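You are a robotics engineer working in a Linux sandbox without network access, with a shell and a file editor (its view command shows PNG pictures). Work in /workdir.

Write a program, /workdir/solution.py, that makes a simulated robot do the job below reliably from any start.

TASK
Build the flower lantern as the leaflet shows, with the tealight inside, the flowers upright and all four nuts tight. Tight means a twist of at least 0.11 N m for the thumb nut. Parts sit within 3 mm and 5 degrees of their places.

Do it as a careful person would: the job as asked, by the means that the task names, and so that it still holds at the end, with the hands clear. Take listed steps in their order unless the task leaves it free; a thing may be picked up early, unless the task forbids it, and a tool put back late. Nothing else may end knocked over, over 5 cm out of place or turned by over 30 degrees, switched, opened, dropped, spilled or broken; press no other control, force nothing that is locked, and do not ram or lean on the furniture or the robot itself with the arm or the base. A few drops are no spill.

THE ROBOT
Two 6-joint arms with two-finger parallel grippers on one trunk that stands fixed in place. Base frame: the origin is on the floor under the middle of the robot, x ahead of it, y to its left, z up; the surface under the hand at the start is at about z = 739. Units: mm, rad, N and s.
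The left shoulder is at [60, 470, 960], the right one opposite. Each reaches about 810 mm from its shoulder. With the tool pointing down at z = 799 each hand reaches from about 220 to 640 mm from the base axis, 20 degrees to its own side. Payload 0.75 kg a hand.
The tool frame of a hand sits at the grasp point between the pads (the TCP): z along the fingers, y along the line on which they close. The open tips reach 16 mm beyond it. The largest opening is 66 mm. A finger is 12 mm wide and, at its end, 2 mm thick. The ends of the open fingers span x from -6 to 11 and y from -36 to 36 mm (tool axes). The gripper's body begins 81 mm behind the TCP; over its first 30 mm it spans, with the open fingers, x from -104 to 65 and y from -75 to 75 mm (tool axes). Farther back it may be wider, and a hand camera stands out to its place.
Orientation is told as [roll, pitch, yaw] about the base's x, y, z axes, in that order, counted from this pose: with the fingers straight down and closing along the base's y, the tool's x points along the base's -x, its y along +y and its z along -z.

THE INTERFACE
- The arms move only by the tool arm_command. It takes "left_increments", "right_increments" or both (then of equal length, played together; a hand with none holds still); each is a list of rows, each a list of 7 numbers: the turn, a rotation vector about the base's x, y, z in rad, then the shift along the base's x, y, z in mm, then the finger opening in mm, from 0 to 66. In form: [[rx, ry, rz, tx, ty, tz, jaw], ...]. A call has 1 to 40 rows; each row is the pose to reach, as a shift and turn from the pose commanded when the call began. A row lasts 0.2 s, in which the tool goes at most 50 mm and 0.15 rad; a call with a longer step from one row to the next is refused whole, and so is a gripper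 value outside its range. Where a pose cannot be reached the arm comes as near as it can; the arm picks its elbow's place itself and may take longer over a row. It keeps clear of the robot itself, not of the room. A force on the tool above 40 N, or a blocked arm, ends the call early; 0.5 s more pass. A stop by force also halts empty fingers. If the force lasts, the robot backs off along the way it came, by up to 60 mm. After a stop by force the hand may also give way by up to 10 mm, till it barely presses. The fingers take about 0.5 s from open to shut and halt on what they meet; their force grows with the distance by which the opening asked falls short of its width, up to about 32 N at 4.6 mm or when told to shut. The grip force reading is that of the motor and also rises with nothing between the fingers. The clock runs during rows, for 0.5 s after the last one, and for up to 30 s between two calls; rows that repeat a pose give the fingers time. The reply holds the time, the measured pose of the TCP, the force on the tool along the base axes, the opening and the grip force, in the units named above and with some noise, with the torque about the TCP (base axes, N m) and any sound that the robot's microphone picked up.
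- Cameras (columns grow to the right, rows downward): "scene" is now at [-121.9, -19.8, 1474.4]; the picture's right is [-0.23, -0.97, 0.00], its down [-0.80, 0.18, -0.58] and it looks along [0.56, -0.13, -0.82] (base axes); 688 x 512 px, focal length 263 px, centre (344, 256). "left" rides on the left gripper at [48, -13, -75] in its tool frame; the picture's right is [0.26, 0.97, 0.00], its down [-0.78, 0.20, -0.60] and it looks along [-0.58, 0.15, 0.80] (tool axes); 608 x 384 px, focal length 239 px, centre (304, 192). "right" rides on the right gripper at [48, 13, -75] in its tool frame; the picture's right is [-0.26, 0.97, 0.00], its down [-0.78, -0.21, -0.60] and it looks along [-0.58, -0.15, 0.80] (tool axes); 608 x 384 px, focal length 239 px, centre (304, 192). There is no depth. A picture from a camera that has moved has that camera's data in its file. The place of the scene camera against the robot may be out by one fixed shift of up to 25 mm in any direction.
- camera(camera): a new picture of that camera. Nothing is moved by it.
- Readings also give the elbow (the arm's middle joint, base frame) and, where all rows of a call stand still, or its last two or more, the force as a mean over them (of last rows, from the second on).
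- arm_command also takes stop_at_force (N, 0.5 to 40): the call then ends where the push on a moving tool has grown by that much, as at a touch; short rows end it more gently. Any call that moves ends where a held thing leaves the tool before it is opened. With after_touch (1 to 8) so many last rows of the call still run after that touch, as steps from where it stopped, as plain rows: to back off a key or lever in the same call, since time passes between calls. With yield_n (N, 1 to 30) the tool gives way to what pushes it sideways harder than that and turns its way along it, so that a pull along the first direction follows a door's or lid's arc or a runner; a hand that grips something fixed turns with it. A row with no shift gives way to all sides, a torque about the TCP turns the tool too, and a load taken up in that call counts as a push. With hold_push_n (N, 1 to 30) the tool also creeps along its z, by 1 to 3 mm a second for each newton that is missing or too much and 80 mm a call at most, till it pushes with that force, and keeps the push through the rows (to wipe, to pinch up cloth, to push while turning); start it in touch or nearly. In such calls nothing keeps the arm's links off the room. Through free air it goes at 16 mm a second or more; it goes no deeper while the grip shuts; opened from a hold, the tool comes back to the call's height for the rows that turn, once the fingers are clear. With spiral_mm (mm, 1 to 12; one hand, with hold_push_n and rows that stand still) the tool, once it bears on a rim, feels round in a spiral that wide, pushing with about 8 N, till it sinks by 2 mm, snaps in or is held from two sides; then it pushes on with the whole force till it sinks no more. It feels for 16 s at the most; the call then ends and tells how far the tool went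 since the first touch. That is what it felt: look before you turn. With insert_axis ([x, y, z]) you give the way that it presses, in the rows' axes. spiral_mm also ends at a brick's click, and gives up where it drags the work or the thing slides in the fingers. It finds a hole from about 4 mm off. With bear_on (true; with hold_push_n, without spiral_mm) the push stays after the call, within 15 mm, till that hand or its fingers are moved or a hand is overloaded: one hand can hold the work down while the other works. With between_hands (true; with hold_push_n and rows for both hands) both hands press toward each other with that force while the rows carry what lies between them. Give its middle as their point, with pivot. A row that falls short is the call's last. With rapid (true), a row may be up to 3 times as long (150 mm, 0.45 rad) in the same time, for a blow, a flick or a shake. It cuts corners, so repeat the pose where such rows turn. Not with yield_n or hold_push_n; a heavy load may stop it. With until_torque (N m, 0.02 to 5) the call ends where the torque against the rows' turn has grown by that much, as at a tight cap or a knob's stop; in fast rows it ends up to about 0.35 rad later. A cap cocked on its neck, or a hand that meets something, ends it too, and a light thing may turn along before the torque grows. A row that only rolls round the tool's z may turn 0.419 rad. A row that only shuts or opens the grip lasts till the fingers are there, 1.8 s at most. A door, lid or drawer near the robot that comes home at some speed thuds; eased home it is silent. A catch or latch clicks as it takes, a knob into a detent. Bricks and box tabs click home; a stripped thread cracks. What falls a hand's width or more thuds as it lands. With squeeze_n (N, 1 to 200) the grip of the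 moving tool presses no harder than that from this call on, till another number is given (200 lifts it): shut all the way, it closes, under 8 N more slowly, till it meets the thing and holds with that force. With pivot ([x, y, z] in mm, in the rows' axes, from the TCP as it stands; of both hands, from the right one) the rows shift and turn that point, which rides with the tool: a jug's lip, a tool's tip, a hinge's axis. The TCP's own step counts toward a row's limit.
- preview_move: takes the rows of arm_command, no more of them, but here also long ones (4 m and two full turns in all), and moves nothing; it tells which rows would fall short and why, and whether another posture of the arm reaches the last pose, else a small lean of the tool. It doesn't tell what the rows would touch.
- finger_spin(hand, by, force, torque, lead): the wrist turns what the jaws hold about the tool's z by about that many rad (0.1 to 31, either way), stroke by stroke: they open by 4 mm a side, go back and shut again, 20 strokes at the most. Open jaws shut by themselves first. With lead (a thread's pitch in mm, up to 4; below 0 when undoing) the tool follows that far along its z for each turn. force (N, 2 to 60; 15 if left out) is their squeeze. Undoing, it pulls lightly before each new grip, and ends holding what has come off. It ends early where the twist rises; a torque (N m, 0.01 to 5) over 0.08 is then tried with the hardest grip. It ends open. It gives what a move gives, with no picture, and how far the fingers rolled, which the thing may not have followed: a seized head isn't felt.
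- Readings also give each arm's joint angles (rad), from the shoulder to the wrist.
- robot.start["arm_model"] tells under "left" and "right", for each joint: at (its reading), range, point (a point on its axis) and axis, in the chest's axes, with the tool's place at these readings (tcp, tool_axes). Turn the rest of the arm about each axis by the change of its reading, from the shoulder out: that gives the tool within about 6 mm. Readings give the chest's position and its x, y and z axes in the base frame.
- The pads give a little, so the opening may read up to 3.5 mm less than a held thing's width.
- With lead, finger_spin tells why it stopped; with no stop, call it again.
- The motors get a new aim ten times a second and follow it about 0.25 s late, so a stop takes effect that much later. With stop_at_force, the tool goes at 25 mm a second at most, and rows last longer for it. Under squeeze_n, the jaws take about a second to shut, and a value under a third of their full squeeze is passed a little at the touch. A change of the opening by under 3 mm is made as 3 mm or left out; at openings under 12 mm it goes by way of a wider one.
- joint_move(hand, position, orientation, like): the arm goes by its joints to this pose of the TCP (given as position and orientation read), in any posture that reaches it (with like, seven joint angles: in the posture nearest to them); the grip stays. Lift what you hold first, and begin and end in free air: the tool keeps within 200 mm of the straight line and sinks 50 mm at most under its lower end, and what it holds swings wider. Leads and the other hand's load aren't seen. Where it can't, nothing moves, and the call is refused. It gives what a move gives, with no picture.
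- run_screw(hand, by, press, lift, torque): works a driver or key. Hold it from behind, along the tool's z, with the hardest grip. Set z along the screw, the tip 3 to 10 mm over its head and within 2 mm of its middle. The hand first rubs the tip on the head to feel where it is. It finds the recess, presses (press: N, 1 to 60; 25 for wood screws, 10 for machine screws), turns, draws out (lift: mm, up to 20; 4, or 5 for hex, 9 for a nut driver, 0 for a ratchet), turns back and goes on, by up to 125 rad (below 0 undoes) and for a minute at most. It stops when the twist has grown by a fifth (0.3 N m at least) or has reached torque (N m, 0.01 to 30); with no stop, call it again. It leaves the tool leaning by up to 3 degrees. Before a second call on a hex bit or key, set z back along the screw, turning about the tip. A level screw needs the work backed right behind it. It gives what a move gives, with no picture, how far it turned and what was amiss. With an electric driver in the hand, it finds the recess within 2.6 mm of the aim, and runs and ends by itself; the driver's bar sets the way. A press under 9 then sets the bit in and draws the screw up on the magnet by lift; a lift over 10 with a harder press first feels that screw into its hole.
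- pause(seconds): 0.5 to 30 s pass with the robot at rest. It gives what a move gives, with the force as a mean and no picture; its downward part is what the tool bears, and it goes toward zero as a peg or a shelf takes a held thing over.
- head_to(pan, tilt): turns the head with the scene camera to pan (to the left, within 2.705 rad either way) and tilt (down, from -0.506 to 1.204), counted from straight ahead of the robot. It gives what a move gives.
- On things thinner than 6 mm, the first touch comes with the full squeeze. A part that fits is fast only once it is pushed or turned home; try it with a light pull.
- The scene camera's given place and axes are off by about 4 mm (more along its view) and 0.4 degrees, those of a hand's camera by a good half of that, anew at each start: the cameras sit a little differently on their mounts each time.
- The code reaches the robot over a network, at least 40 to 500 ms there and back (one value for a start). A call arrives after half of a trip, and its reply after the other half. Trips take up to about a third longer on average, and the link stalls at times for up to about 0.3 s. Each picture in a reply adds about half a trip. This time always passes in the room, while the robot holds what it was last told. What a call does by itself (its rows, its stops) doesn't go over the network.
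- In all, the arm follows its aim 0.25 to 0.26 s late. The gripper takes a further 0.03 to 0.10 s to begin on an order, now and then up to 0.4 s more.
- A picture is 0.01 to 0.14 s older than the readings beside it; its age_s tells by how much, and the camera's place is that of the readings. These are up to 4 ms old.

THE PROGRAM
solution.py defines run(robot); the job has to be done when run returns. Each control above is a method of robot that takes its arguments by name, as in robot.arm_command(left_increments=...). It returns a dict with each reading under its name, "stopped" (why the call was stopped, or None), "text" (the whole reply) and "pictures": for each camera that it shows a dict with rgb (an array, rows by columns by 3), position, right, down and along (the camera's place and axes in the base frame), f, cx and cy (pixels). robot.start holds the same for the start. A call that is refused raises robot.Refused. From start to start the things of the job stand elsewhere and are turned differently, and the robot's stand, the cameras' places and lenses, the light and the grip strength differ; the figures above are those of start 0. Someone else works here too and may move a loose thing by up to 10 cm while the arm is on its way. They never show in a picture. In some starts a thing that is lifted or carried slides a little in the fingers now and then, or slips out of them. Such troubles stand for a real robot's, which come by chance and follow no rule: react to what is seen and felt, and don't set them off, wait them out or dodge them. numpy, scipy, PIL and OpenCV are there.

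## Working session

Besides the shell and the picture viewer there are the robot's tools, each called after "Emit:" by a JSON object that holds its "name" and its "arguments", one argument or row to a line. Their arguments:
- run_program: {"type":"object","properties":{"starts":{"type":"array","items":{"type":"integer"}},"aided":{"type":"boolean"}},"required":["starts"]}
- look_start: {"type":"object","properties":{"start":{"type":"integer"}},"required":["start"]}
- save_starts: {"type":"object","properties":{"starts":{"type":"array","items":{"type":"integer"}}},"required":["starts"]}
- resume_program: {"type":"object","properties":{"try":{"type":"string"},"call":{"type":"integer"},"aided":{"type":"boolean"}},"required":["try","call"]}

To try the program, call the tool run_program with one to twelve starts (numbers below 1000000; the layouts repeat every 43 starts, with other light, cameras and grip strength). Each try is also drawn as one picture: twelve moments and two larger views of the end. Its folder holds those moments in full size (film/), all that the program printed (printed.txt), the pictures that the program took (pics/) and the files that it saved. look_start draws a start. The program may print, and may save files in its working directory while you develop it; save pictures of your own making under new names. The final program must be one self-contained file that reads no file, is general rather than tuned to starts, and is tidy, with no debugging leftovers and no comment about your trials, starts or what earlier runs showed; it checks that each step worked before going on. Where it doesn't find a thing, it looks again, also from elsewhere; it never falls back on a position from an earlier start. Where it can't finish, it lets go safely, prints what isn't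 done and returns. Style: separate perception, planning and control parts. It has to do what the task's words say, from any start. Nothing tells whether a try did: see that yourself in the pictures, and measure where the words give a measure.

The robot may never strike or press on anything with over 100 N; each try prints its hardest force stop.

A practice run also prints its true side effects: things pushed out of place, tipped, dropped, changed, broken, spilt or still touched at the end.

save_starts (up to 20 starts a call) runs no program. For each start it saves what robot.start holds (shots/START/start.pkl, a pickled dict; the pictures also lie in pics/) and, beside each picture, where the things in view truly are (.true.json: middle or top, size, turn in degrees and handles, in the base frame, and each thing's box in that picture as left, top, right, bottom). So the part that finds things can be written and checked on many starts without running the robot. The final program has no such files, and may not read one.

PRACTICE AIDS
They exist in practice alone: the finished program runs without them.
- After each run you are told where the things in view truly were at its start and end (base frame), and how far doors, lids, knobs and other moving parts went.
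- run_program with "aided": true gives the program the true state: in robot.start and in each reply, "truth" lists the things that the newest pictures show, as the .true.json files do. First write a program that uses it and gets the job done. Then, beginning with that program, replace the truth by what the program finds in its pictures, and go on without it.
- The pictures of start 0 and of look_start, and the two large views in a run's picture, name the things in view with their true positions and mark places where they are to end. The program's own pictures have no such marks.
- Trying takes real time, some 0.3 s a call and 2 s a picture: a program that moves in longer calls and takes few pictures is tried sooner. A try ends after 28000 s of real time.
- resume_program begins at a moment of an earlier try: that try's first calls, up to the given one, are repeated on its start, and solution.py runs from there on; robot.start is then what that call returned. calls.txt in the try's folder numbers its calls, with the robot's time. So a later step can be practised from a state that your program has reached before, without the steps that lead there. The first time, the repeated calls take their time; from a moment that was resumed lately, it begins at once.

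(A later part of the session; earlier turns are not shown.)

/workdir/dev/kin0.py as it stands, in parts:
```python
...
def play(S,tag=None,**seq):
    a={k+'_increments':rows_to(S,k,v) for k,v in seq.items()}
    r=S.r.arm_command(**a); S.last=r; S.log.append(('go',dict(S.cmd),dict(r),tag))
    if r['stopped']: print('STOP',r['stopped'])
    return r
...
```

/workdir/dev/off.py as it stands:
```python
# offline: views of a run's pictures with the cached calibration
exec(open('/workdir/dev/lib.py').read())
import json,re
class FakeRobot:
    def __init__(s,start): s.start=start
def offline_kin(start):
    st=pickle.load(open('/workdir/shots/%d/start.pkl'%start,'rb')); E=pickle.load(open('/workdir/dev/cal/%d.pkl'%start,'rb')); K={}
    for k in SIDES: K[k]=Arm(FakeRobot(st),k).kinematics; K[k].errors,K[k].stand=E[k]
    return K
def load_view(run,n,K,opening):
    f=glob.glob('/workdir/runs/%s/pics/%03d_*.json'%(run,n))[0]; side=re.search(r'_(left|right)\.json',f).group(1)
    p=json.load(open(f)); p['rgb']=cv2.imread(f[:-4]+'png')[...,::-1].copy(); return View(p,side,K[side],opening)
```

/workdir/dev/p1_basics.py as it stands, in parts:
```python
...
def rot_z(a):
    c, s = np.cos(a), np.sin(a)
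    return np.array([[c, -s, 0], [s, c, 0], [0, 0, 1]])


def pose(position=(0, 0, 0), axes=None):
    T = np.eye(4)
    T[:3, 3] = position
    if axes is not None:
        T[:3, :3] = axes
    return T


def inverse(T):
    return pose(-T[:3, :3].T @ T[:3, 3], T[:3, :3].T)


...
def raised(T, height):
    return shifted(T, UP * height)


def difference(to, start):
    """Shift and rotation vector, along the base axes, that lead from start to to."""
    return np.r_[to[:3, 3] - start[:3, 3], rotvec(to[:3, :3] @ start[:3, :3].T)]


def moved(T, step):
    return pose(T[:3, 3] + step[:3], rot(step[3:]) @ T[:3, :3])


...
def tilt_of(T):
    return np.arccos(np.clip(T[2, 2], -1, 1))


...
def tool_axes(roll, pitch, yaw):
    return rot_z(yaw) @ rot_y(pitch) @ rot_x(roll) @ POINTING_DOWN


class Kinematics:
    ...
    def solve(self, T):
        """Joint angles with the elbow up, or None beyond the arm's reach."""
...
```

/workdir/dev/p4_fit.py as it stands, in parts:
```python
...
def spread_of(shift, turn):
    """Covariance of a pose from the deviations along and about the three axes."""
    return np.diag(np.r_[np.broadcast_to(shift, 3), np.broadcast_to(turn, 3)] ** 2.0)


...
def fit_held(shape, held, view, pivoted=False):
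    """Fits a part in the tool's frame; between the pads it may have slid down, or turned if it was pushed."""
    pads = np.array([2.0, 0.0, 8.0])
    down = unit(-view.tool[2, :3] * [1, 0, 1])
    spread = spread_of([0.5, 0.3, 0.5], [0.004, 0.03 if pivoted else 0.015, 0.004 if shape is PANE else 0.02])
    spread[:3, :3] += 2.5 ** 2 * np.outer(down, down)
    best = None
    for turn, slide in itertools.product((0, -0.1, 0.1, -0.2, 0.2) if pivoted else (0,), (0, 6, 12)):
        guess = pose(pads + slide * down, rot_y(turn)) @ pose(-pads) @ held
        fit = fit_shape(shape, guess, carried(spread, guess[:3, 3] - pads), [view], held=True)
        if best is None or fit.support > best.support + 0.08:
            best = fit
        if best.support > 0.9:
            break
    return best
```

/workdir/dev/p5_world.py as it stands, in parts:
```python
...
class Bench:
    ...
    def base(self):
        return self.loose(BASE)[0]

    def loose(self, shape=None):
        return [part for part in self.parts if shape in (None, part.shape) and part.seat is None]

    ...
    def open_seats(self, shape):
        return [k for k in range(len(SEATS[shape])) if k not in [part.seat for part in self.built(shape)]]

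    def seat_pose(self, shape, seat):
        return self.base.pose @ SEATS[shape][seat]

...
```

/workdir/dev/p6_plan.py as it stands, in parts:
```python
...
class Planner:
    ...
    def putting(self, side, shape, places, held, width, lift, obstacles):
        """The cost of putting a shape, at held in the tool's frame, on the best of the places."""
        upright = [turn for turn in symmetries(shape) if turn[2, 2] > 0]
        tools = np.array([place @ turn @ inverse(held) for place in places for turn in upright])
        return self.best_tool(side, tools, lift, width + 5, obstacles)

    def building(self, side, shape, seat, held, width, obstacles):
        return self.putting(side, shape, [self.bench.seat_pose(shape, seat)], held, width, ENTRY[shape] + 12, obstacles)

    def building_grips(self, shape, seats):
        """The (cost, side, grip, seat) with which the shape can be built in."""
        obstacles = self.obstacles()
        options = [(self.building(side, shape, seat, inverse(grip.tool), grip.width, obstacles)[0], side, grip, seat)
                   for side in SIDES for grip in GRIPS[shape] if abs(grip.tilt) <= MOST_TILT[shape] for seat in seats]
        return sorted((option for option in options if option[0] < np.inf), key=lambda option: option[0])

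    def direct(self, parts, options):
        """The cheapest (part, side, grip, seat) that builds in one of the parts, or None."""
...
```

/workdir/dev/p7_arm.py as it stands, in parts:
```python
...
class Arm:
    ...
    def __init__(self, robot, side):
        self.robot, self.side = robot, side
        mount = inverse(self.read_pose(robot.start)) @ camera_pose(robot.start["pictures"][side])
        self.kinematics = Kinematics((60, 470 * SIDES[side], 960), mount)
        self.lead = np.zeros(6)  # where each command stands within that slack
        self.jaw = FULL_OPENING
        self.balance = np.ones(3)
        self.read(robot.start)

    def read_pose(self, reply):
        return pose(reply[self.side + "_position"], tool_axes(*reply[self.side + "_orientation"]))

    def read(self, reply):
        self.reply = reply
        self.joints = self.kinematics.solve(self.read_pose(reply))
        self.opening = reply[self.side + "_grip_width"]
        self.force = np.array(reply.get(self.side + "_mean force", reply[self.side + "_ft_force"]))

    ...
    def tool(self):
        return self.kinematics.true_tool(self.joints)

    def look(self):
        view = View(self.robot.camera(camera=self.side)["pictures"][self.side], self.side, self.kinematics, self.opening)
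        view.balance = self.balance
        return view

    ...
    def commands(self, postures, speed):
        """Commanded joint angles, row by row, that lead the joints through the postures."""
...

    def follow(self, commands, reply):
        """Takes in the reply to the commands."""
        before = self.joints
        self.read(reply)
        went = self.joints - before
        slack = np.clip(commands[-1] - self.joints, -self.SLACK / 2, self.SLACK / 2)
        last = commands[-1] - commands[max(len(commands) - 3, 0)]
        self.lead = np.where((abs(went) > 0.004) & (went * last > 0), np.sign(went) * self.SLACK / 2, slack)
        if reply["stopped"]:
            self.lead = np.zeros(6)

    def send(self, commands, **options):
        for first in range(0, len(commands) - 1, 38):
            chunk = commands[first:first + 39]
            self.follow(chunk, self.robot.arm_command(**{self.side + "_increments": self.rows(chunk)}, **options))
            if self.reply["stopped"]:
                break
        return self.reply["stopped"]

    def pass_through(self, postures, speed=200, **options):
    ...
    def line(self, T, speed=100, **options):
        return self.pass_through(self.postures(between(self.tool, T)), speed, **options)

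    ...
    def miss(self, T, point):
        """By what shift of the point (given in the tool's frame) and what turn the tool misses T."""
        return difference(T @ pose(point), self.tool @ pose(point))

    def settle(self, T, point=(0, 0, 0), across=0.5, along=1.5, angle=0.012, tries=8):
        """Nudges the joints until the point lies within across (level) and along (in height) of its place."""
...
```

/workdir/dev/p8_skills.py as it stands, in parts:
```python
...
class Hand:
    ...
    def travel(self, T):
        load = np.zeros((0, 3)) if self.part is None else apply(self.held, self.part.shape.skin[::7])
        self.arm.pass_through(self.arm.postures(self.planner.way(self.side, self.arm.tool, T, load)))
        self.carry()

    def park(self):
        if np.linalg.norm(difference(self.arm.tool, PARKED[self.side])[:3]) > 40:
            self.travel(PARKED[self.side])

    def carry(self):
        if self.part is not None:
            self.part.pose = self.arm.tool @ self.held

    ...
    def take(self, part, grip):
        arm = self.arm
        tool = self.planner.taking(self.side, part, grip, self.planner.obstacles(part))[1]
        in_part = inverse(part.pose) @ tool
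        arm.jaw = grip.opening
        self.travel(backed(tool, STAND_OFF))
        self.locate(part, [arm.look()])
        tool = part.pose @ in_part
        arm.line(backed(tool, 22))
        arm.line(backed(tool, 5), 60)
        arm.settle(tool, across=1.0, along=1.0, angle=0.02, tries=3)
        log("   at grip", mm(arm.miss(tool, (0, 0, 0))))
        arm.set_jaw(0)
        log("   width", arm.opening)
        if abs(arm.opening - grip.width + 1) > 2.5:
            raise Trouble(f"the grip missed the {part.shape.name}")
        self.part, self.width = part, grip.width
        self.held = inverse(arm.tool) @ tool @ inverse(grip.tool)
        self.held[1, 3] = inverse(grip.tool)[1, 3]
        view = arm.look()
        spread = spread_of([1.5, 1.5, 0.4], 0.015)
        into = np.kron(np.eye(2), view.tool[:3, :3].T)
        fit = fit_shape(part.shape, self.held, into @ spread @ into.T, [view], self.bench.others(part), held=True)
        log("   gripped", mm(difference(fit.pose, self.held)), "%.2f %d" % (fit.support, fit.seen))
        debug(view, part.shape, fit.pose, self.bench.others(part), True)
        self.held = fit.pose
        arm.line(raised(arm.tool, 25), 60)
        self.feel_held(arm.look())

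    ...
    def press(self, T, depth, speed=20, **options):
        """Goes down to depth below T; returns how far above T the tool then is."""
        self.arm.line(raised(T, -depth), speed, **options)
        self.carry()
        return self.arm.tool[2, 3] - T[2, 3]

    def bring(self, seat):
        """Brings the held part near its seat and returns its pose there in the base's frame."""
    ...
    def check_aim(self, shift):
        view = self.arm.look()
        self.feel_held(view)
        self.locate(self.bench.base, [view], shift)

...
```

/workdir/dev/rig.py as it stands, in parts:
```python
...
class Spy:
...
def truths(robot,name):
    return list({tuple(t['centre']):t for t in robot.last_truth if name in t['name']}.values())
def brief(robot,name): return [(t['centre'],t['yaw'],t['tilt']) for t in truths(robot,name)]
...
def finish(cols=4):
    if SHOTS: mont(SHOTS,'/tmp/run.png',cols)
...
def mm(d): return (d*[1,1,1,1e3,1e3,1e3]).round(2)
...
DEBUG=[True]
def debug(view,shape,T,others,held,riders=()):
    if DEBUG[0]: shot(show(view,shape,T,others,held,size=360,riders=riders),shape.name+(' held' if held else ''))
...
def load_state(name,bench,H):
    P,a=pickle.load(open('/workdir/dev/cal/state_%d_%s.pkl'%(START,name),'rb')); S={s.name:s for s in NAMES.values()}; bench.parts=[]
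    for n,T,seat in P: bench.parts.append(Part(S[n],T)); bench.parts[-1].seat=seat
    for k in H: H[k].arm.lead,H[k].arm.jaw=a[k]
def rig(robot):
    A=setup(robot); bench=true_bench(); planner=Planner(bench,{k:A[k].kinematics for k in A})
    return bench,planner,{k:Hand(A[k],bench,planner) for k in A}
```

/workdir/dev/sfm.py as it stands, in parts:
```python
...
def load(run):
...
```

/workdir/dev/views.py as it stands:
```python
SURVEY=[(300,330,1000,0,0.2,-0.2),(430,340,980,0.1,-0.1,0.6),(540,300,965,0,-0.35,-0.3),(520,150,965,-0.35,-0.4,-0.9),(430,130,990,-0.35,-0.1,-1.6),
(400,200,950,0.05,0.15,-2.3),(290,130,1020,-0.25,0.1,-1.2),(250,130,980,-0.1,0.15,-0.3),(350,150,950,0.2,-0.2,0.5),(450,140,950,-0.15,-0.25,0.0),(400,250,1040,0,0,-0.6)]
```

```bash
cd /workdir; export OMP_NUM_THREADS=1 OPENBLAS_NUM_THREADS=1; ls runs/0*/log.pkl; cat > /tmp/a.py <<'EOF'
exec(open('/workdir/dev/off.py').read())
K=offline_kin(3)
for run in ['015_start3','021_start3']:
  L=pickle.load(open('runs/%s/log.pkl'%run,'rb'))
  st=pickle.load(open('shots/3/start.pkl','rb'))
  for side in SIDES:
    rp=lambda r:pose(r[side+'_position'],tool_axes(*r[side+'_orientation']))
    C=pose(st[side+'_position'],POINTING_DOWN) if run<'016' else rp(L[0][2]); qp=K[side].solve(C)
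    print(run,side,st[side+'_position'],st[side+'_orientation'])
    n=0
    for name,k,r in L:
        rows=k.get(side+'_increments')
        if rows is None: continue
        row=np.array(rows[-1]); C=moved(C,np.r_[row[3:6],row[:3]])
        q=K[side].solve(rp(r)); 
        if r['stopped']: C=rp(r)
        qc=K[side].solve(C); n+=1
        if n<45: print('%6.1f'%r['t'],len(rows),'went',(1e3*(q-qp)).round(0),'lead',(1e3*(qc-q)).round(1) if qc is not None else None,r['stopped'] or '')
        qp=q
EOF
python3 /tmp/a.py | cut -c1-170 | head -120
```

```text
runs/006_start16/log.pkl
runs/006_start3/log.pkl
runs/008_start3/log.pkl
runs/009_start3/log.pkl
runs/010_start3/log.pkl
runs/011_start3/log.pkl
runs/012_start3/log.pkl
runs/013_start3/log.pkl
runs/014_start3/log.pkl
runs/015_start3/log.pkl
runs/016_start3/log.pkl
runs/017_start3/log.pkl
runs/018_start3/log.pkl
runs/019_start3/log.pkl
runs/020_start3/log.pkl
runs/021_start3/log.pkl
runs/022_start3/log.pkl
runs/023_start3/log.pkl
runs/024_start3/log.pkl
runs/025_start3/log.pkl
015_start3 left [308.3, 174.8, 1066.1] [0.009, 0.007, -0.002]
   5.8 8 went [ 424.  392.   75.  -86. -465.  439.] lead [  3.6   9.2   4.8  -4.5 -14.8   3.9] 
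   7.6 3 went [  3.  29.  23.   4. -64. -12.] lead [ 0.7 12.2 -1.3  4.8 -9.9 -7.9] 
   9.0 3 went [  0.  28.  17.   0. -44.   1.] lead [ -4.2  14.7  -8.5   6.9  -3.9 -13.3] 
   9.9 1 went [ -3.   8.   1.   2. -10. -12.] lead [-3.8 15.8 -9.7  4.7 -5.1 -4.6] 
  11.1 1 went [-1.  1.  1.  1. -2. -1.] lead [ -3.3  15.1 -10.6   3.3  -2.9  -3.4] 
  12.8 5 went [ -1. -25. -35.   3.  74.  -3.] lead [ -2.4 -28.5 -10.7   0.3  -8.    0. ] 
  17.8 17 went [-643.   -7. -400.   -8.  433. 1106.] lead [ -4.2  -2.1   8.2   6.1 -21.8   1.7] 
  19.2 1 went [-14.   0.  68.  21. -61.  -9.] lead [ -8.1 -28.2   8.8  12.9 -19.7  -9.1] 
  20.2 1 went [ -6.  -0.   5.  10. -12.  -7.] lead [ -5.3 -38.7  15.3   9.7 -26.7  -5.8] 
  21.1 1 went [ -1. -11.   7.   2. -10.   1.] lead [ -4.6 -33.8   7.9   9.4 -17.2  -7.3] 
  22.1 1 went [-1. -2.  5.  1.  6. -1.] lead [ -3.8 -31.4   3.1   7.9 -13.4  -7.9] 
  23.0 1 went [ 1.  0. -3. -2. -7. -4.] lead [ -4.4 -31.9   5.8   9.6 -21.5  -6. ] 
  25.6 9 went [  4.   0.  35.  -6. -37.   5.] lead [ -1.    4.2   7.7   4.1 -16.8   0.1] 
  30.9 23 went [   2.   96.  136.    6. -222.   -6.] lead [ -2.6   3.5   9.3   9.2 -23.1  -7.2] 
  32.7 5 went [  0.   6.  18.  -6. -35.   3.] lead [ -7.4  21.5   4.6   5.5 -30.2 -10.1] 
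  33.8 1 went [ -1.  12.   7.  -5. -15.   1.] lead [ -6.1   9.8  -2.1  10.5 -14.7 -10.8] 
  36.0 7 went [ -4. -36. -69.  11. 128.  -6.] lead [ -3.2 -32.8 -11.5   8.2  -7.   -3. ] 
  40.6 16 went [  464.   -92.   152.   133.  -222. -1328.] lead [ -1.5  12.5  -3.2   8.6 -11.4 -13.7] 
  42.4 3 went [ 17.  46.  32. -22. -96.   3.] lead [ 3.2 11.4 -6.9 -1.2 -6.  -0.7] 
  43.8 3 went [  9.  31.  -1.  -4. -32.   5.] lead [  2.9  13.6 -20.7   2.7  -4.6  -0.7] 
  44.7 1 went [ 1. 12. -5.  9. -2. -0.] lead [  1.7  13.4 -15.1   4.9 -12.6 -10.3] 
  45.8 1 went [  2.   2.   1.  -6. -12.  -4.] lead [  0.   14.4 -15.7  -1.2  -1.6  -7. ] 
  46.7 1 went [ 0.  3. -1. -7. 21. 10.] lead [ -0.1  10.8 -14.4   2.1  -5.   -4.8] 
  47.9 1 went [-0. -0.  1.  2. -2. -1.] lead [  0.2  11.1 -15.2   0.4  -3.   -3.6] 
  49.6 5 went [  1. -25. -27.  -6.  61.   4.] lead [ -0.5 -29.  -17.5   0.   -2.1   3.1] 
  54.8 18 went [-305.   54. -509. -250.  475. 1511.] lead [ -6.   -2.3  -2.3   4.3 -12.    3.9] 
  56.2 1 went [-21. -17.  74.  41. -67.  -7.] lead [ -4.4 -47.8  19.4   9.  -27.   -3. ] 
  57.2 1 went [  3. -17.  41. -10. -42.   9.] lead [ -1.2 -44.   12.5   7.9 -21.   -1.8] 
  58.1 1 went [ 2. -4.  6.  4. -5. -4.] lead [ -3.2 -39.5   6.1  14.9 -16.1  -8.6] 
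  59.1 1 went [-1. -1. -1.  6.  2. -5.] lead [ -5.6 -38.    6.9   8.7 -17.7  -3.7] 
  60.1 1 went [ -4.  -1.  10.  -1. -11.   2.] lead [ -4.  -37.2   7.7   5.2 -16.3  -0.2] 
  62.3 7 went [  2.   1.  17.  -5. -18.   8.] lead [ -1.2  -1.4   2.7   6.2 -15.9  -3.8] 
  67.9 24 went [   2.   85.  148.   -9. -227.   21.] lead [ -3.3   4.3   4.    9.9 -20.4  -7.6] 
  69.8 6 went [ -2.  23.   9.   6. -30.  -2.] lead [ -5.4  13.2   3.2  11.6 -27.3  -4.4] 
  71.0 1 went [ -0.   4.   7.  -1. -14.   7.] lead [ -5.2   8.9  -3.9  12.8 -13.3 -11.5] 
  73.1 7 went [ -1. -37. -74.   7. 132. -21.] lead [ -4.1 -35.6 -10.9   7.2 -12.   -6.2] 
  77.7 16 went [  318.  -462.   729.   275.  -286. -1552.] lead [  0.8  15.5   5.3   6.8 -20.8 -10.8] 
  79.5 3 went [  33.   59.   58.  -36. -143.   23.] lead [ 0.2 21.4 -7.4 -0.7 -7.2 -2.7] 
  80.8 3 went [  5.  48. -11.   3. -27.   3.] lead [ -0.4  21.2 -17.3  10.6 -12.7 -16.6] 
  81.8 1 went [ -0.  15.  -0.  14. -12. -18.] lead [ -0.4  21.  -17.1   4.  -12.9  -8. ] 
  82.9 1 went [ 0.  1. -2. -0. -2.  1.] lead [ -0.7  19.8 -15.5   4.5 -10.4  -8.7] 
  84.7 5 went [  1. -46. -25. -13.  73.  11.] lead [ -1.5 -15.2 -15.   -3.3  -5.7   5.6] 
  89.9 18 went [ -555.   418. -1088.  -260.   691.  1321.] lead [ -7.9   2.5  -7.2   9.6 -15.2  -1.9] 
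  91.4 1 went [-18. -16.  52.  43. -52. -32.] lead [ -7.9 -36.5   5.7  11.6 -20.4  -7.2] 
015_start3 right [343.2, -87.3, 1031.5] [-0.01, 0.009, 0.002]
   3.5 12 went [-792. -925. 1148.    6. -200. -802.] lead [  1.9  -6.6  27.7  -3.  -36.4   2.3] 
021_start3 left [308.3, 174.8, 1066.1] [0.009, 0.007, -0.002]
 149.3 17 went [  821. -1309.  1168.   335.   394. -1025.] lead [ 64.3  18.3  89.7 -41.8 -76.2  48.4] 
 354.9 12 went [-699.  861. -186.  -70. -714.  439.] lead [ 12.8  93.1  -4.5 -41.2 -40.6  25.8] 
 356.3 1 went [ -1.  50.   6.  22. -71. -30.] lead [  9.1  92.   -8.6 -44.1 -39.4  29.8] 
 357.7 3 went [ -9.  44.  -4.  -4. -45.   2.] lead [ 13.2  91.6 -24.4 -58.4 -37.   47.9] 
 358.6 1 went [  4.  12.  -1.  -4. -12.  14.] lead [ 17.5  93.3 -25.1 -58.2 -38.3  40.9] 
 360.3 1 went [ 1.  1. -1. -3. -9. -0.] lead [ 16.   92.2 -24.  -55.7 -29.2  41. ] 
 362.0 5 went [  1. -56.  -7.  10.  65. -18.] lead [ 15.   51.6 -16.6 -55.5 -28.6  43.7] 
 365.8 8 went [ -59.  221. -821.   29.  609. -223.] lead [ 12.3  37.9  22.8 -36.1 -30.8   8.2] 
 368.2 4 went [-166.   71. -112.   16.   52. -172.] lead [ 11.8  33.7  32.5 -40.7 -45.4   6.4] 
 369.7 4 went [ -1.  17.  -1.  -7. -19.  -2.] lead [ 12.8  27.7  48.2 -44.7 -54.1  10.1] 
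 372.2 5 went [  2.  -1.  10.   6. -13.  10.] lead [ 16.   -7.6  53.3 -40.6 -55.2   7.7] 
 373.2 1 went [ -0.  -1.   1.   1.   2. -17.] lead [ 16.4  -9.7  53.7 -51.9 -48.8  10.5] 
 374.1 1 went [ 2. -1.  3. -7.  2. 14.] lead [ 14.7 -10.5  50.2 -48.5 -50.   11.9] 
 375.1 1 went [ 0. -2.  4. -1. -6. -3.] lead [ 14.6 -11.2  47.4 -48.5 -55.2   6. ] 
 376.0 1 went [ 1. -1.  1. -4. -2. -1.] lead [ 13.7 -12.5  46.8 -44.9 -56.5   7.1] 
 378.6 9 went [ -1.   1.  25.   8. -35.  -3.] lead [ 10.3  31.7  37.9 -41.5 -45.1   7. ] 
 380.3 5 went [ -3.   6.  10.   4. -19.  -2.] lead [ 11.3  47.9  29.7 -45.6 -41.5  15.9] 
 381.5 1 went [-1. 11. -2. -1.  3.  3.] lead [ 12.1  37.1  31.4 -44.6 -44.7  12.7] 
 383.6 7 went [  -1.  -11. -110.  -11.  138.    2.] lead [ 14.5 -20.8  51.  -42.5 -48.1  10.2] 
 388.6 15 went [  956. -1230.  1194.   -13.    61.     4.] lead [ 67.3  21.4  94.6 -44.7 -83.7  60.6] 
021_start3 right [343.2, -87.3, 1031.5] [-0.01, 0.009, 0.002]
 151.8 9 went [ 254.  908. -539.   -4. -330.  251.] lead [ 4.8  4.5 10.  -3.3 -6.5  9.1] 
 153.3 1 went [ -19.    1.   78.   40. -119.  -44.] lead [ -0.9 -31.9  13.2   3.5 -11.5   3.1] 
 154.8 4 went [ -1.  18.  29.   7. -62.  -1.] lead [ 0.6  6.4  1.  -2.5 -1.4  3.5] 
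 155.8 1 went [  0.  14.  -1.   3. -17. -13.] lead [ 0.1  5.9  2.3 -5.1 -2.  10.5] 
 156.9 1 went [ 0.  1.  2. -3. -4.  3.] lead [-0.1  4.7  0.8 -2.   2.1  7.6] 
 158.7 5 went [  2. -38. -22.  -9.  69.  11.] lead [ -1.9 -31.6 -12.2  -2.8   5.2   7.9] 
 164.1 15 went [ 754.  170. -689.  -24.  536. -625.] lead [  7.1  -1.7 -10.9 -12.2   6.2   6.7] 
 165.6 1 went [ 14.  -1.  52. -24. -46.  25.] lead [  6.6 -40.3  12.9  -8.3 -11.3  12.1] 
 166.9 3 went [ -0.  -1.  36.   7. -40.   1.] lead [  1.7 -43.   10.7  -3.2  -9.8   2.5] 
 169.5 6 went [ -4.  -1.  16.   6. -23.  -5.] lead [  4.4 -13.    2.5  -8.7   2.7   5.5] 
 170.4 1 went [-1.  2. -8.  1. 17. -6.] lead [  5.2 -13.7 -11.5 -10.    4.6  10.3] 
 171.4 1 went [  0.   1. -15.  -1.  10.   5.] lead [  5.2 -14.   -2.   -9.6  -4.8  16.2] 
 172.4 1 went [ 0. -2.  3. -0. -8.  4.] lead [ 5.2 -4.1 -4.2 -9.5  2.  12.2] 
 173.3 1 went [ 1.  2. -1. -2.  5. -1.] lead [ 4.5  0.2 -2.3 -7.7  7.8  5.3] 
 175.3 6 went [ -0.   8.  38.  -6. -39.  -6.] lead [  9.3  -0.8   7.2 -13.2  -2.1  19.9] 
 179.8 19 went [   4.   71.  115.   -4. -189.   15.] lead [ 7.4 -0.9  8.2 -7.8 -6.1 13.2] 
 181.6 5 went [ -1.  14.   5.   1. -24.  -8.] lead [  1.7   6.2  12.6  -2.  -16.3   5.9] 
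 184.3 1 went [ 0. -1.  2.  1. -3. -0.] lead [  1.5   6.8  11.1  -2.5 -13.5   6. ] 
 186.4 7 went [ -3. -27. -65.   6. 114.  -5.] lead [  3.9 -49.1  -0.8  -3.2  -1.4  10.4] 
 190.8 14 went [-586. -255.  417.  -90. -243.  855.] lead [-1.1  4.   3.7 -5.  -1.1  9.7] 
 192.6 3 went [ -40.   46.   53.   82. -123.  -81.] lead [-3.1  2.5  4.1  0.6  1.9  5. ] 
 194.0 3 went [ -3.  34.   7.  -5. -39.   8.] lead [-2.1  3.7  3.  -3.2  1.8  5.4] 
 194.9 1 went [ -1.  13.   2.   8. -12. -13.] lead [-0.8  2.4  1.7  1.2  1.2  3. ] 
 196.1 1 went [ 1.  0.  2. -0. -5. -1.] lead [-2.   2.2 -0.5  1.2  5.9  3.8] 
 197.8 5 went [ -0. -35. -20.   2.  69.  -1.] lead [ -1.6 -36.9 -13.5  -0.8   7.7   4.8] 
 202.9 15 went [ 462.  193. -744.   57.  568. -935.] lead [ 7.5 -4.8 -7.9 -8.3  3.2  2.6] 
 204.5 1 went [ 14.  -0.  68. -30. -62.   3.] lead [  8.  -49.5  13.7 -11.3  -8.7  13.5] 
 205.9 3 went [  3.  -6.  28.   4. -31.  10.] lead [  5.2 -54.6  18.5  -3.7 -10.4   7. ] 
 207.3 1 went [ -3.  -4.  14.  10. -13. -13.] lead [  3.5 -55.1  21.2 -11.  -13.7   5.8] 
 208.3 1 went [ -0.  -7.  13. -11. -11.   2.] lead [  4.  -48.1   8.5 -14.7  -2.6  15.8] 
 209.3 1 went [-0. -2.  2.  2.  0.  5.] lead [  4.2 -46.3   6.4  -5.1  -3.   13.9] 
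 210.2 1 went [ 0. -1.  2.  7. -2. -2.] lead [  3.7 -45.2   4.9  -9.1 -11.5   6.7] 
 211.2 1 went [-2. -0. -2.  1. -1. -8.] lead [  3.3 -45.2   6.8  -9.8 -13.6  11. ] 
 213.5 8 went [  3.  -0.  21.  -9. -31.  11.] lead [  7.7 -11.8  15.4 -12.9  -6.5  14.3] 
 215.8 5 went [  1.   5. -60.   0.  73.  -2.] lead [  6.7 -10.8  -1.8  -3.1   3.    6.9] 
 217.4 4 went [ -2.  -1.  16.  10. -14.  -4.] lead [  4.6  -8.3  12.8 -10.2  -9.8  10.6] 
 219.2 3 went [  1.   1.  11. -13. -19.  10.] lead [  8.   -2.8   8.7 -11.8  -4.4  12.2] 
 220.2 1 went [ 2.  9. -0.  1.  0.  2.] lead [  8.7  -8.2   8.9 -13.   -4.9  10.5] 
 221.2 1 went [ 1.  0. -9. -2. 13. -4.] lead [  8.1  -7.7  -5.7 -11.3  -0.7   4.8] 
 222.2 1 went [ 0.  2. -7. -2. -1. -5.] lead [  7.7  -9.3   1.4  -9.1 -10.7  10. ] 
 223.1 1 went [ 1.  0. -0.  5. -0.  2.] lead [ 7.  -9.5  1.1 -9.   1.1 16.3] 
 224.9 5 went [ -4.  -0.  20.   4. -29.  -1.] lead [  4.   -7.4  26.7 -10.1 -16.8   9.9] 
 227.4 7 went [ -1.   0. -19.  -9.  46.   8.] lead [  5.  -46.4  -6.5 -10.4   1.5  10.1] 
 228.8 3 went [ -0.  -2.  -9.  15.  -3. -11.] lead [  9.5 -50.9   2.5 -11.  -14.1   8.1] 
```

```bash
cd /workdir; python3 - <<'EOF'
s=open('dev/p7_arm.py').read()
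s=s.replace('''        self.balance = np.ones(3)
        self.read(robot.start)
''','''        self.balance = np.ones(3)
        self.read(robot.start)
        self.order = self.read_pose(robot.start)  # the commanded pose

    def take_charge(self):
        """Commands the pose at which the tool is, so that the commanded pose is known exactly."""
        position, orientation = self.reply[self.side + "_position"], self.reply[self.side + "_orientation"]
        self.order = self.read_pose(self.reply)
        self.read(self.robot.joint_move(hand=self.side, position=list(position), orientation=list(orientation)))
''')
s=s.replace('''    def follow(self, commands, reply):
        """Takes in the reply to the commands."""
        before = self.joints
        self.read(reply)
        went = self.joints - before
        slack = np.clip(commands[-1] - self.joints, -self.SLACK / 2, self.SLACK / 2)
        last = commands[-1] - commands[max(len(commands) - 3, 0)]
        self.lead = np.where((abs(went) > 0.004) & (went * last > 0), np.sign(went) * self.SLACK / 2, slack)
        if reply["stopped"]:
            self.lead = np.zeros(6)

    def send(self, commands, **options):
        for first in range(0, len(commands) - 1, 38):
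            chunk = commands[first:first + 39]
            self.follow(chunk, self.robot.arm_command(**{self.side + "_increments": self.rows(chunk)}, **options))
            if self.reply["stopped"]:
                break
        return self.reply["stopped"]
''','''    def play(self, rows, **options):
        self.read(self.robot.arm_command(**{self.side + "_increments": rows}, **options))
        self.order = moved(self.order, np.r_[rows[-1][3:6], rows[-1][:3]])
        if self.reply["stopped"]:
            self.order, self.lead = self.read_pose(self.reply), np.zeros(6)
        return self.reply["stopped"]

    def send(self, commands, bearing=False, **options):
        """Plays the commands; bearing tells that the tool may press on something at their end."""
        for first in range(0, len(commands) - 1, 38):
            chunk, before = commands[first:first + 39], self.joints
            if self.play(self.rows(chunk), **options):
                break
            went, last = self.joints - before, chunk[-1] - chunk[max(len(chunk) - 3, 0)]
            self.lead = chunk[-1] - self.joints
            if not bearing:
                followed = (abs(went) > 0.004) & (went * last > 0)
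                self.lead = np.where(followed, np.sign(went), np.clip(2 * self.lead / self.SLACK, -1, 1)) * self.SLACK / 2
        return self.reply["stopped"]

    def relax(self):
        """Takes back what the commands lie beyond the thing that the tool bears on."""
        self.send(np.array([self.joints + self.lead, self.joints + np.clip(self.lead, -self.SLACK / 2, self.SLACK / 2) / 2]))

    def roll(self, angle, pace=0.4, **options):
        """Turns the wrist alone, by pace a row."""
        angles = np.linspace(0, angle, 2 + int(abs(angle) / pace))[1:]
        return self.play([[*map(float, a * self.order[:3, 2]), 0.0, 0.0, 0.0, float(self.jaw)] for a in angles], **options)
''')
open('dev/p7_arm.py','w').write(s)
s=open('dev/p8_skills.py').read()
s=s.replace("self.arm.line(raised(T, -depth), speed, **options)","self.arm.line(raised(T, -depth), speed, bearing=True, **options)")
open('dev/p8_skills.py','w').write(s)
EOF
cat > solution.py <<'EOF'
exec(open('/workdir/dev/rig.py').read())
def run(robot):
    robot=Spy(robot)
    try: body(robot)
    finally: finish(6); pickle.dump(robot.log,open('log.pkl','wb'))
def body(robot):
    global log
    bench,planner,H=rig(robot); load_state('roof',bench,H)
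    for h in H.values(): h.arm.take_charge(); print(h.arm.reply['t'],mm(difference(h.arm.order,h.arm.read_pose(h.arm.reply))))
    arm=H['right'].arm
    for a in (-2,4,-2):
        arm.roll(a); print(arm.reply['t'],(1e3*arm.joints).round(),mm(difference(arm.order,arm.read_pose(arm.reply))))
    for n,shape in enumerate([NUT]):
        t=time.time(); opts=planner.building_grips(shape,bench.open_seats(shape)); plan=planner.direct(bench.loose(shape),opts)
        part,side,grip,seat=plan; h=H[side]; arm=h.arm
        H['left' if side=='right' else 'right'].park()
        DEBUG[0]=False
        h.take(part,grip)
        nut(robot,h,seat)
def tell(r): return [l for l in r['text'].split('\n') if not l.startswith(('left','right','chest','head'))]
def nut(robot,h,seat):
    arm=h.arm; bench=h.bench; in_base=h.bring(seat)
    in_base=in_base@pose((0,0,0),rot_z(arm.joints[5]+2.6))
    aim=lambda height: raised(bench.base.pose@in_base@inverse(h.held),ENTRY[NUT]+height)
    h.travel(aim(16)); arm.line(aim(7),20); h.carry(); h.check_aim(1.0); foot=h.held[:3,3]; print('foot',foot, 'joints',arm.joints)
    arm.line(aim(3),20); arm.settle(aim(3),foot,across=0.6,tries=5); print('above',mm(arm.miss(aim(3),foot)))
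    def state(tag,look=True):
        r=arm.reply
        if look: 
            DEBUG[0]=True; debug(arm.look(),NUT,h.held,(),True)
        print(tag,mm(arm.miss(aim(0),foot))[:3],'tilt %.0f'%(1e3*tilt_of(arm.tool@pose((0,0,0),POINTING_DOWN))),arm.force,'tz',r[h.side+'_torque'][2],'lag %.0f'%(1e3*difference(arm.order,arm.read_pose(r))[5]),arm.opening,'q6 %.2f'%arm.joints[5],*([[(t['centre'],t['yaw'],t['tilt']) for t in truths(robot,'nut') if t['centre'][2]>800],brief(robot,'base')] if look else []),tell(r))
    h.press(aim(0),7); state('touch')
    print('calls',robot.n)
    for k in range(9):
        for j in range(4):
            arm.roll(1.3); state('  rolled',j==3 or k>3)
        if k==0: arm.relax(); state('relaxed',False)
        arm.jaw=28; arm.roll(0); state('open',False)
        arm.roll(-2.6-arm.joints[5]); state('back')
        arm.jaw=0; arm.roll(0); state('shut',False)
EOF
sed -n 112,122p runs/025_start3/calls.txt
```

```text
112 169.4 s arm_command
113 170.5 s arm_command
114 172.3 s arm_command
115 173.8 s arm_command
116 174.8 s arm_command
117 176.9 s arm_command
118 177.2 s camera
119 181.9 s arm_command
120 185.2 s arm_command
121 185.4 s camera
122 186.6 s arm_command
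```

Emit:
{"name": "resume_program", "arguments": {
  "try": "025_start3",
  "call": 118,
  "aided": true
}}

```text
start 3: the program crashed; ended at 206 s after 20 calls; force stops 0; side effects: ln nut0 is still touched; picture: runs/026_start3/film.png
truly, at the start (base frame, mm): lantern base middle [307.0, -18.0, 809.0], turned -99.0 degrees; battery tealight middle [523.0, 37.0, 769.0], turned 12.0 degrees; lantern roof middle [302.0, 166.0, 771.0], turned -19.0 degrees; grooved post middle [475.0, 255.0, 796.0], turned -90.0 degrees; flower pane middle [445.0, -140.0, 793.0], turned 0.0 degrees; grooved post middle [475.0, 183.0, 796.0], turned -90.0 degrees; flower pane middle [445.0, -196.0, 793.0], turned 0.0 degrees; grooved post middle [400.0, 255.0, 796.0], turned -90.0 degrees; flower pane middle [445.0, -252.0, 793.0], turned 0.0 degrees; grooved post middle [400.0, 183.0, 796.0], turned -90.0 degrees; flower pane middle [445.0, -308.0, 793.0], turned 0.0 degrees; thumb nut middle [337.0, -199.0, 756.0], turned -39.0 degrees; thumb nut middle [433.0, -44.0, 756.0], turned 175.0 degrees; thumb nut middle [536.0, -246.0, 752.0], turned -30.0 degrees; lantern making board middle [375.0, -20.0, 752.0], turned -90.0 degrees; grey silicone mat middle [478.0, -3.0, 741.0], turned 180.0 degrees
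truly, at the end (base frame, mm): lantern base middle [306.0, -18.0, 809.0], turned -100.0 degrees; battery tealight middle [523.0, 37.0, 769.0], turned 12.0 degrees; lantern roof middle [306.0, -17.0, 877.0], turned -10.0 degrees; grooved post middle [273.0, 28.0, 810.0], turned 170.0 degrees; flower pane middle [445.0, -140.0, 793.0], turned 0.0 degrees; flower pane middle [445.0, -196.0, 793.0], turned 0.0 degrees; grooved post middle [260.0, -50.0, 810.0], turned 170.0 degrees; flower pane middle [445.0, -252.0, 793.0], turned 0.0 degrees; flower pane middle [445.0, -308.0, 793.0], turned 0.0 degrees; thumb nut middle [335.0, -199.0, 779.0], turned -39.0 degrees; thumb nut middle [433.0, -44.0, 756.0], turned 175.0 degrees; thumb nut middle [504.0, -323.0, 757.0], turned 21.0 degrees; thumb nut middle [536.0, -246.0, 751.0], turned -30.0 degrees; lantern making board middle [375.0, -20.0, 752.0], turned -90.0 degrees; grey silicone mat middle [478.0, -3.0, 741.0], turned 180.0 degrees; large blue mat middle [305.0, -510.0, 740.0], turned 174.0 degrees
180.3 [ 0.7  -1.1   4.7  -9.82 -6.9   0.  ]
181.2 [0. 0. 0. 0. 0. 0.]
183.2 [  135.  -521.  2237.     7.  1439. -1864.] [ 0.4   0.1   0.4  -0.42 -2.58  8.91]
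186.1 [ 131. -519. 2238.    7. 1439. 2108.] [  0.3    0.9    1.    -0.19  -4.29 -15.02]
188.1 [ 137. -520. 2239.    7. 1438.  138.] [ 0.7  -0.2   1.1   0.01 -4.    9.  ]
   locate nut (336.76 -199.97 750.73 yaw -39.00 tilt 0.03) [-0.24 -0.97  0.33 -0.37  0.44  0.04] 0.81 324
   at grip [ 1.46  0.61  1.4  -2.52 -5.71 -1.75]
   width 18.2
   gripped [ 0.59  0.16  0.01  7.02 17.48  0.08] 0.92 180
   held [-0.04 -0.    0.07 -0.3   3.92  0.35] 0.96 183
Traceback (most recent call last):
  File "solution.py", line 4, in run
    try: body(robot)
         ~~~~^^^^^^^
  File "solution.py", line 19, in body
    nut(robot,h,seat)
    ~~~^^^^^^^^^^^^^^
  File "solution.py", line 22, in nut
    arm=h.arm; bench=h.bench; in_base=h.bring(seat)
                                      ~~~~~~~^^^^^^
  File "/workdir/dev/p8_skills.py", line 114, in bring
    raise Trouble(f"the {shape.name} can't be built in as it is held")
<run_path>.Trouble: the nut can't be built in as it is held
```

```bash
cd /workdir; cat runs/026_start3/printed.txt | cut -c1-230
```

```text
180.3 [ 0.7  -1.1   4.7  -9.82 -6.9   0.  ]
181.2 [0. 0. 0. 0. 0. 0.]
183.2 [  135.  -521.  2237.     7.  1439. -1864.] [ 0.4   0.1   0.4  -0.42 -2.58  8.91]
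186.1 [ 131. -519. 2238.    7. 1439. 2108.] [  0.3    0.9    1.    -0.19  -4.29 -15.02]
188.1 [ 137. -520. 2239.    7. 1438.  138.] [ 0.7  -0.2   1.1   0.01 -4.    9.  ]
   locate nut (336.76 -199.97 750.73 yaw -39.00 tilt 0.03) [-0.24 -0.97  0.33 -0.37  0.44  0.04] 0.81 324
   at grip [ 1.46  0.61  1.4  -2.52 -5.71 -1.75]
   width 18.2
   gripped [ 0.59  0.16  0.01  7.02 17.48  0.08] 0.92 180
   held [-0.04 -0.    0.07 -0.3   3.92  0.35] 0.96 183
Traceback (most recent call last):
  File "solution.py", line 4, in run
    try: body(robot)
         ~~~~^^^^^^^
  File "solution.py", line 19, in body
    nut(robot,h,seat)
    ~~~^^^^^^^^^^^^^^
  File "solution.py", line 22, in nut
    arm=h.arm; bench=h.bench; in_base=h.bring(seat)
                                      ~~~~~~~^^^^^^
  File "/workdir/dev/p8_skills.py", line 114, in bring
    raise Trouble(f"the {shape.name} can't be built in as it is held")
<run_path>.Trouble: the nut can't be built in as it is held
```

```bash
cd /workdir; python3 - <<'EOF'
s=open('dev/p8_skills.py').read()
s=s.replace("spread = spread_of([1.5, 1.5, 0.4], 0.015)","spread = spread_of([1.5, 1.5, 0.4], [0.004, 0.004, 0.02])")
open('dev/p8_skills.py','w').write(s)
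s=open('dev/p4_fit.py').read()
s=s.replace("0.03 if pivoted else 0.015","0.03 if pivoted else 0.003 if shape is NUT else 0.015")
open('dev/p4_fit.py','w').write(s)
s=open('dev/p6_plan.py').read()
s=s.replace('''        return self.putting(side, shape, [self.bench.seat_pose(shape, seat)], held, width, ENTRY[shape] + 12, obstacles)''','''        place = raised(self.bench.seat_pose(shape, seat), 5 * (shape is NUT))
        return self.putting(side, shape, [place], held, width, ENTRY[shape] + 12, obstacles)''')
open('dev/p6_plan.py','w').write(s)
s=open('solution.py').read()
s=s.replace('''    for a in (-2,4,-2):
        arm.roll(a); print(arm.reply['t'],(1e3*arm.joints).round(),mm(difference(arm.order,arm.read_pose(arm.reply))))
''','')
s=s.replace("in_base=in_base@pose((0,0,0),rot_z(arm.joints[5]+2.6))","in_base=pose(SEATS[NUT][seat][:3,3],rot_z(arm.joints[5]+2.6)@in_base[:3,:3])")
open('solution.py','w').write(s)
EOF
```

```text
(no output)
```

Emit:
{"name": "resume_program", "arguments": {
  "try": "025_start3",
  "call": 118,
  "aided": true
}}

```text
start 3: the program ran to its end; ended at 338 s after 126 calls; force stops 0; side effects: none; picture: runs/027_start3/film.png
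truly, at the start (base frame, mm): lantern base middle [307.0, -18.0, 809.0], turned -99.0 degrees; battery tealight middle [523.0, 37.0, 769.0], turned 12.0 degrees; lantern roof middle [302.0, 166.0, 771.0], turned -19.0 degrees; grooved post middle [475.0, 255.0, 796.0], turned -90.0 degrees; flower pane middle [445.0, -140.0, 793.0], turned 0.0 degrees; grooved post middle [475.0, 183.0, 796.0], turned -90.0 degrees; flower pane middle [445.0, -196.0, 793.0], turned 0.0 degrees; grooved post middle [400.0, 255.0, 796.0], turned -90.0 degrees; flower pane middle [445.0, -252.0, 793.0], turned 0.0 degrees; grooved post middle [400.0, 183.0, 796.0], turned -90.0 degrees; flower pane middle [445.0, -308.0, 793.0], turned 0.0 degrees; thumb nut middle [337.0, -199.0, 756.0], turned -39.0 degrees; thumb nut middle [433.0, -44.0, 756.0], turned 175.0 degrees; thumb nut middle [536.0, -246.0, 752.0], turned -30.0 degrees; lantern making board middle [375.0, -20.0, 752.0], turned -90.0 degrees; grey silicone mat middle [478.0, -3.0, 741.0], turned 180.0 degrees
truly, at the end (base frame, mm): lantern base middle [302.0, 0.0, 809.0], turned -111.0 degrees; battery tealight middle [523.0, 37.0, 769.0], turned 12.0 degrees; lantern roof middle [301.0, 1.0, 877.0], turned -21.0 degrees; grooved post middle [279.0, 52.0, 810.0], turned 159.0 degrees; flower pane middle [445.0, -140.0, 793.0], turned 0.0 degrees; flower pane middle [445.0, -196.0, 793.0], turned 0.0 degrees; grooved post middle [250.0, -23.0, 810.0], turned 159.0 degrees; flower pane middle [445.0, -252.0, 793.0], turned 0.0 degrees; flower pane middle [445.0, -308.0, 793.0], turned 0.0 degrees; thumb nut middle [250.0, -23.0, 870.0], turned -53.0 degrees; thumb nut middle [536.0, -246.0, 751.0], turned -29.0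 degrees; lantern making board middle [375.0, -20.0, 752.0], turned -90.0 degrees; grey silicone mat middle [479.0, -3.0, 741.0], turned 180.0 degrees; lantern leaflet middle [685.0, -60.0, 874.0], turned -90.0 degrees
] tilt 28 [-2.  -2.2 -1.6] tz -0.03 lag -10 0.0 q6 2.60 [([250.0, -23.0, 870.0], -28.0, 0)] [([302.0, 0.0, 809.0], -111.0, 0)] ['t: 304.1']
open [-0.41 -1.6  -1.39] tilt 27 [-0.03 -0.57 -0.34] tz 0.04 lag 1 28.1 q6 2.61 ['t: 305.7']
back [-1.73 -0.5  -1.26] tilt 29 [-0.2  0.4  0.1] tz 0.03 lag 14 28.1 q6 -2.59 [([250.0, -23.0, 870.0], -38.0, 0)] [([302.0, 0.0, 809.0], -111.0, 0)] ['t: 309.2']
shut [-1.84 -1.05 -1.18] tilt 31 [1.24 2.   0.47] tz -0.01 lag 3 0.0 q6 -2.60 ['t: 310.8']
  rolled [-0.44 -0.42 -1.47] tilt 33 [ 0.8  1.7 -0.4] tz -0.02 lag -8 0.0 q6 -1.31 [([250.0, -23.0, 870.0], -38.0, 0)] [([302.0, 0.0, 809.0], -111.0, 0)] ['t: 312.3']
  rolled [-0.04 -0.34 -1.49] tilt 30 [0.6 0.5 0.7] tz -0.01 lag -6 0.0 q6 -0.01 [([250.0, -23.0, 870.0], -38.0, 0)] [([302.0, 0.0, 809.0], -111.0, 0)] ['t: 314.2']
  rolled [ 0.89 -1.1  -1.6 ] tilt 30 [-0.3 -1.8 -0.5] tz -0.01 lag -7 0.0 q6 1.29 [([250.0, -23.0, 870.0], -38.0, 0)] [([302.0, 0.0, 809.0], -111.0, 0)] ['t: 316.2']
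  rolled [ 0.05 -1.52 -1.79] tilt 30 [-0.3 -2.7  0.1] tz -0.02 lag -6 0.0 q6 2.59 [([250.0, -23.0, 870.0], -38.0, 0)] [([302.0, 0.0, 809.0], -111.0, 0)] ['t: 318.1']
open [-0.05 -1.72 -1.89] tilt 31 [-0.33 -0.5   0.18] tz 0.0 lag 2 28.1 q6 2.60 ['t: 319.6']
back [-1.92 -0.72 -1.77] tilt 31 [ 0.1 -0.6  0.1] tz -0.01 lag 14 28.1 q6 -2.59 [([250.0, -23.0, 870.0], -43.0, 0)] [([302.0, 0.0, 809.0], -111.0, 0)] ['t: 323.0']
shut [-1.82 -0.82 -1.77] tilt 31 [-0.39 -1.04 -0.37] tz -0.04 lag 3 0.0 q6 -2.60 ['t: 324.5']
  rolled [-1.38 -0.28 -1.76] tilt 30 [1.  1.9 0.7] tz 0.0 lag -7 0.0 q6 -1.31 [([250.0, -23.0, 870.0], -43.0, 0)] [([302.0, 0.0, 809.0], -111.0, 0)] ['t: 326.1']
  rolled [ 0.3  -0.73 -1.89] tilt 31 [1.1 1.1 0.5] tz 0.0 lag -9 0.0 q6 -0.01 [([250.0, -23.0, 870.0], -43.0, 0)] [([302.0, 0.0, 809.0], -111.0, 0)] ['t: 328.0']
  rolled [ 0.09 -1.83 -1.71] tilt 32 [1.4 2.3 0.6] tz 0.03 lag -11 0.0 q6 1.29 [([250.0, -23.0, 870.0], -43.0, 0)] [([302.0, 0.0, 809.0], -111.0, 0)] ['t: 329.9']
  rolled [-0.98 -2.37 -1.81] tilt 32 [1.2 3.2 1.3] tz 0.01 lag -10 0.0 q6 2.59 [([250.0, -23.0, 870.0], -43.0, 0)] [([302.0, 0.0, 809.0], -111.0, 0)] ['t: 331.9']
open [-1.   -2.26 -1.61] tilt 31 [0.74 1.71 0.5 ] tz 0.02 lag -0 28.1 q6 2.60 ['t: 333.4']
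back [-1.4  -0.4  -1.46] tilt 32 [-0.5 -2.4 -0.6] tz -0.02 lag 19 28.1 q6 -2.58 [([250.0, -23.0, 870.0], -53.0, 0)] [([302.0, 0.0, 809.0], -111.0, 0)] ['t: 336.8']
shut [-1.3  -0.3  -1.56] tilt 31 [-0.69 -1.78 -0.65] tz -0.03 lag 10 0.0 q6 -2.59 ['t: 338.3']
```

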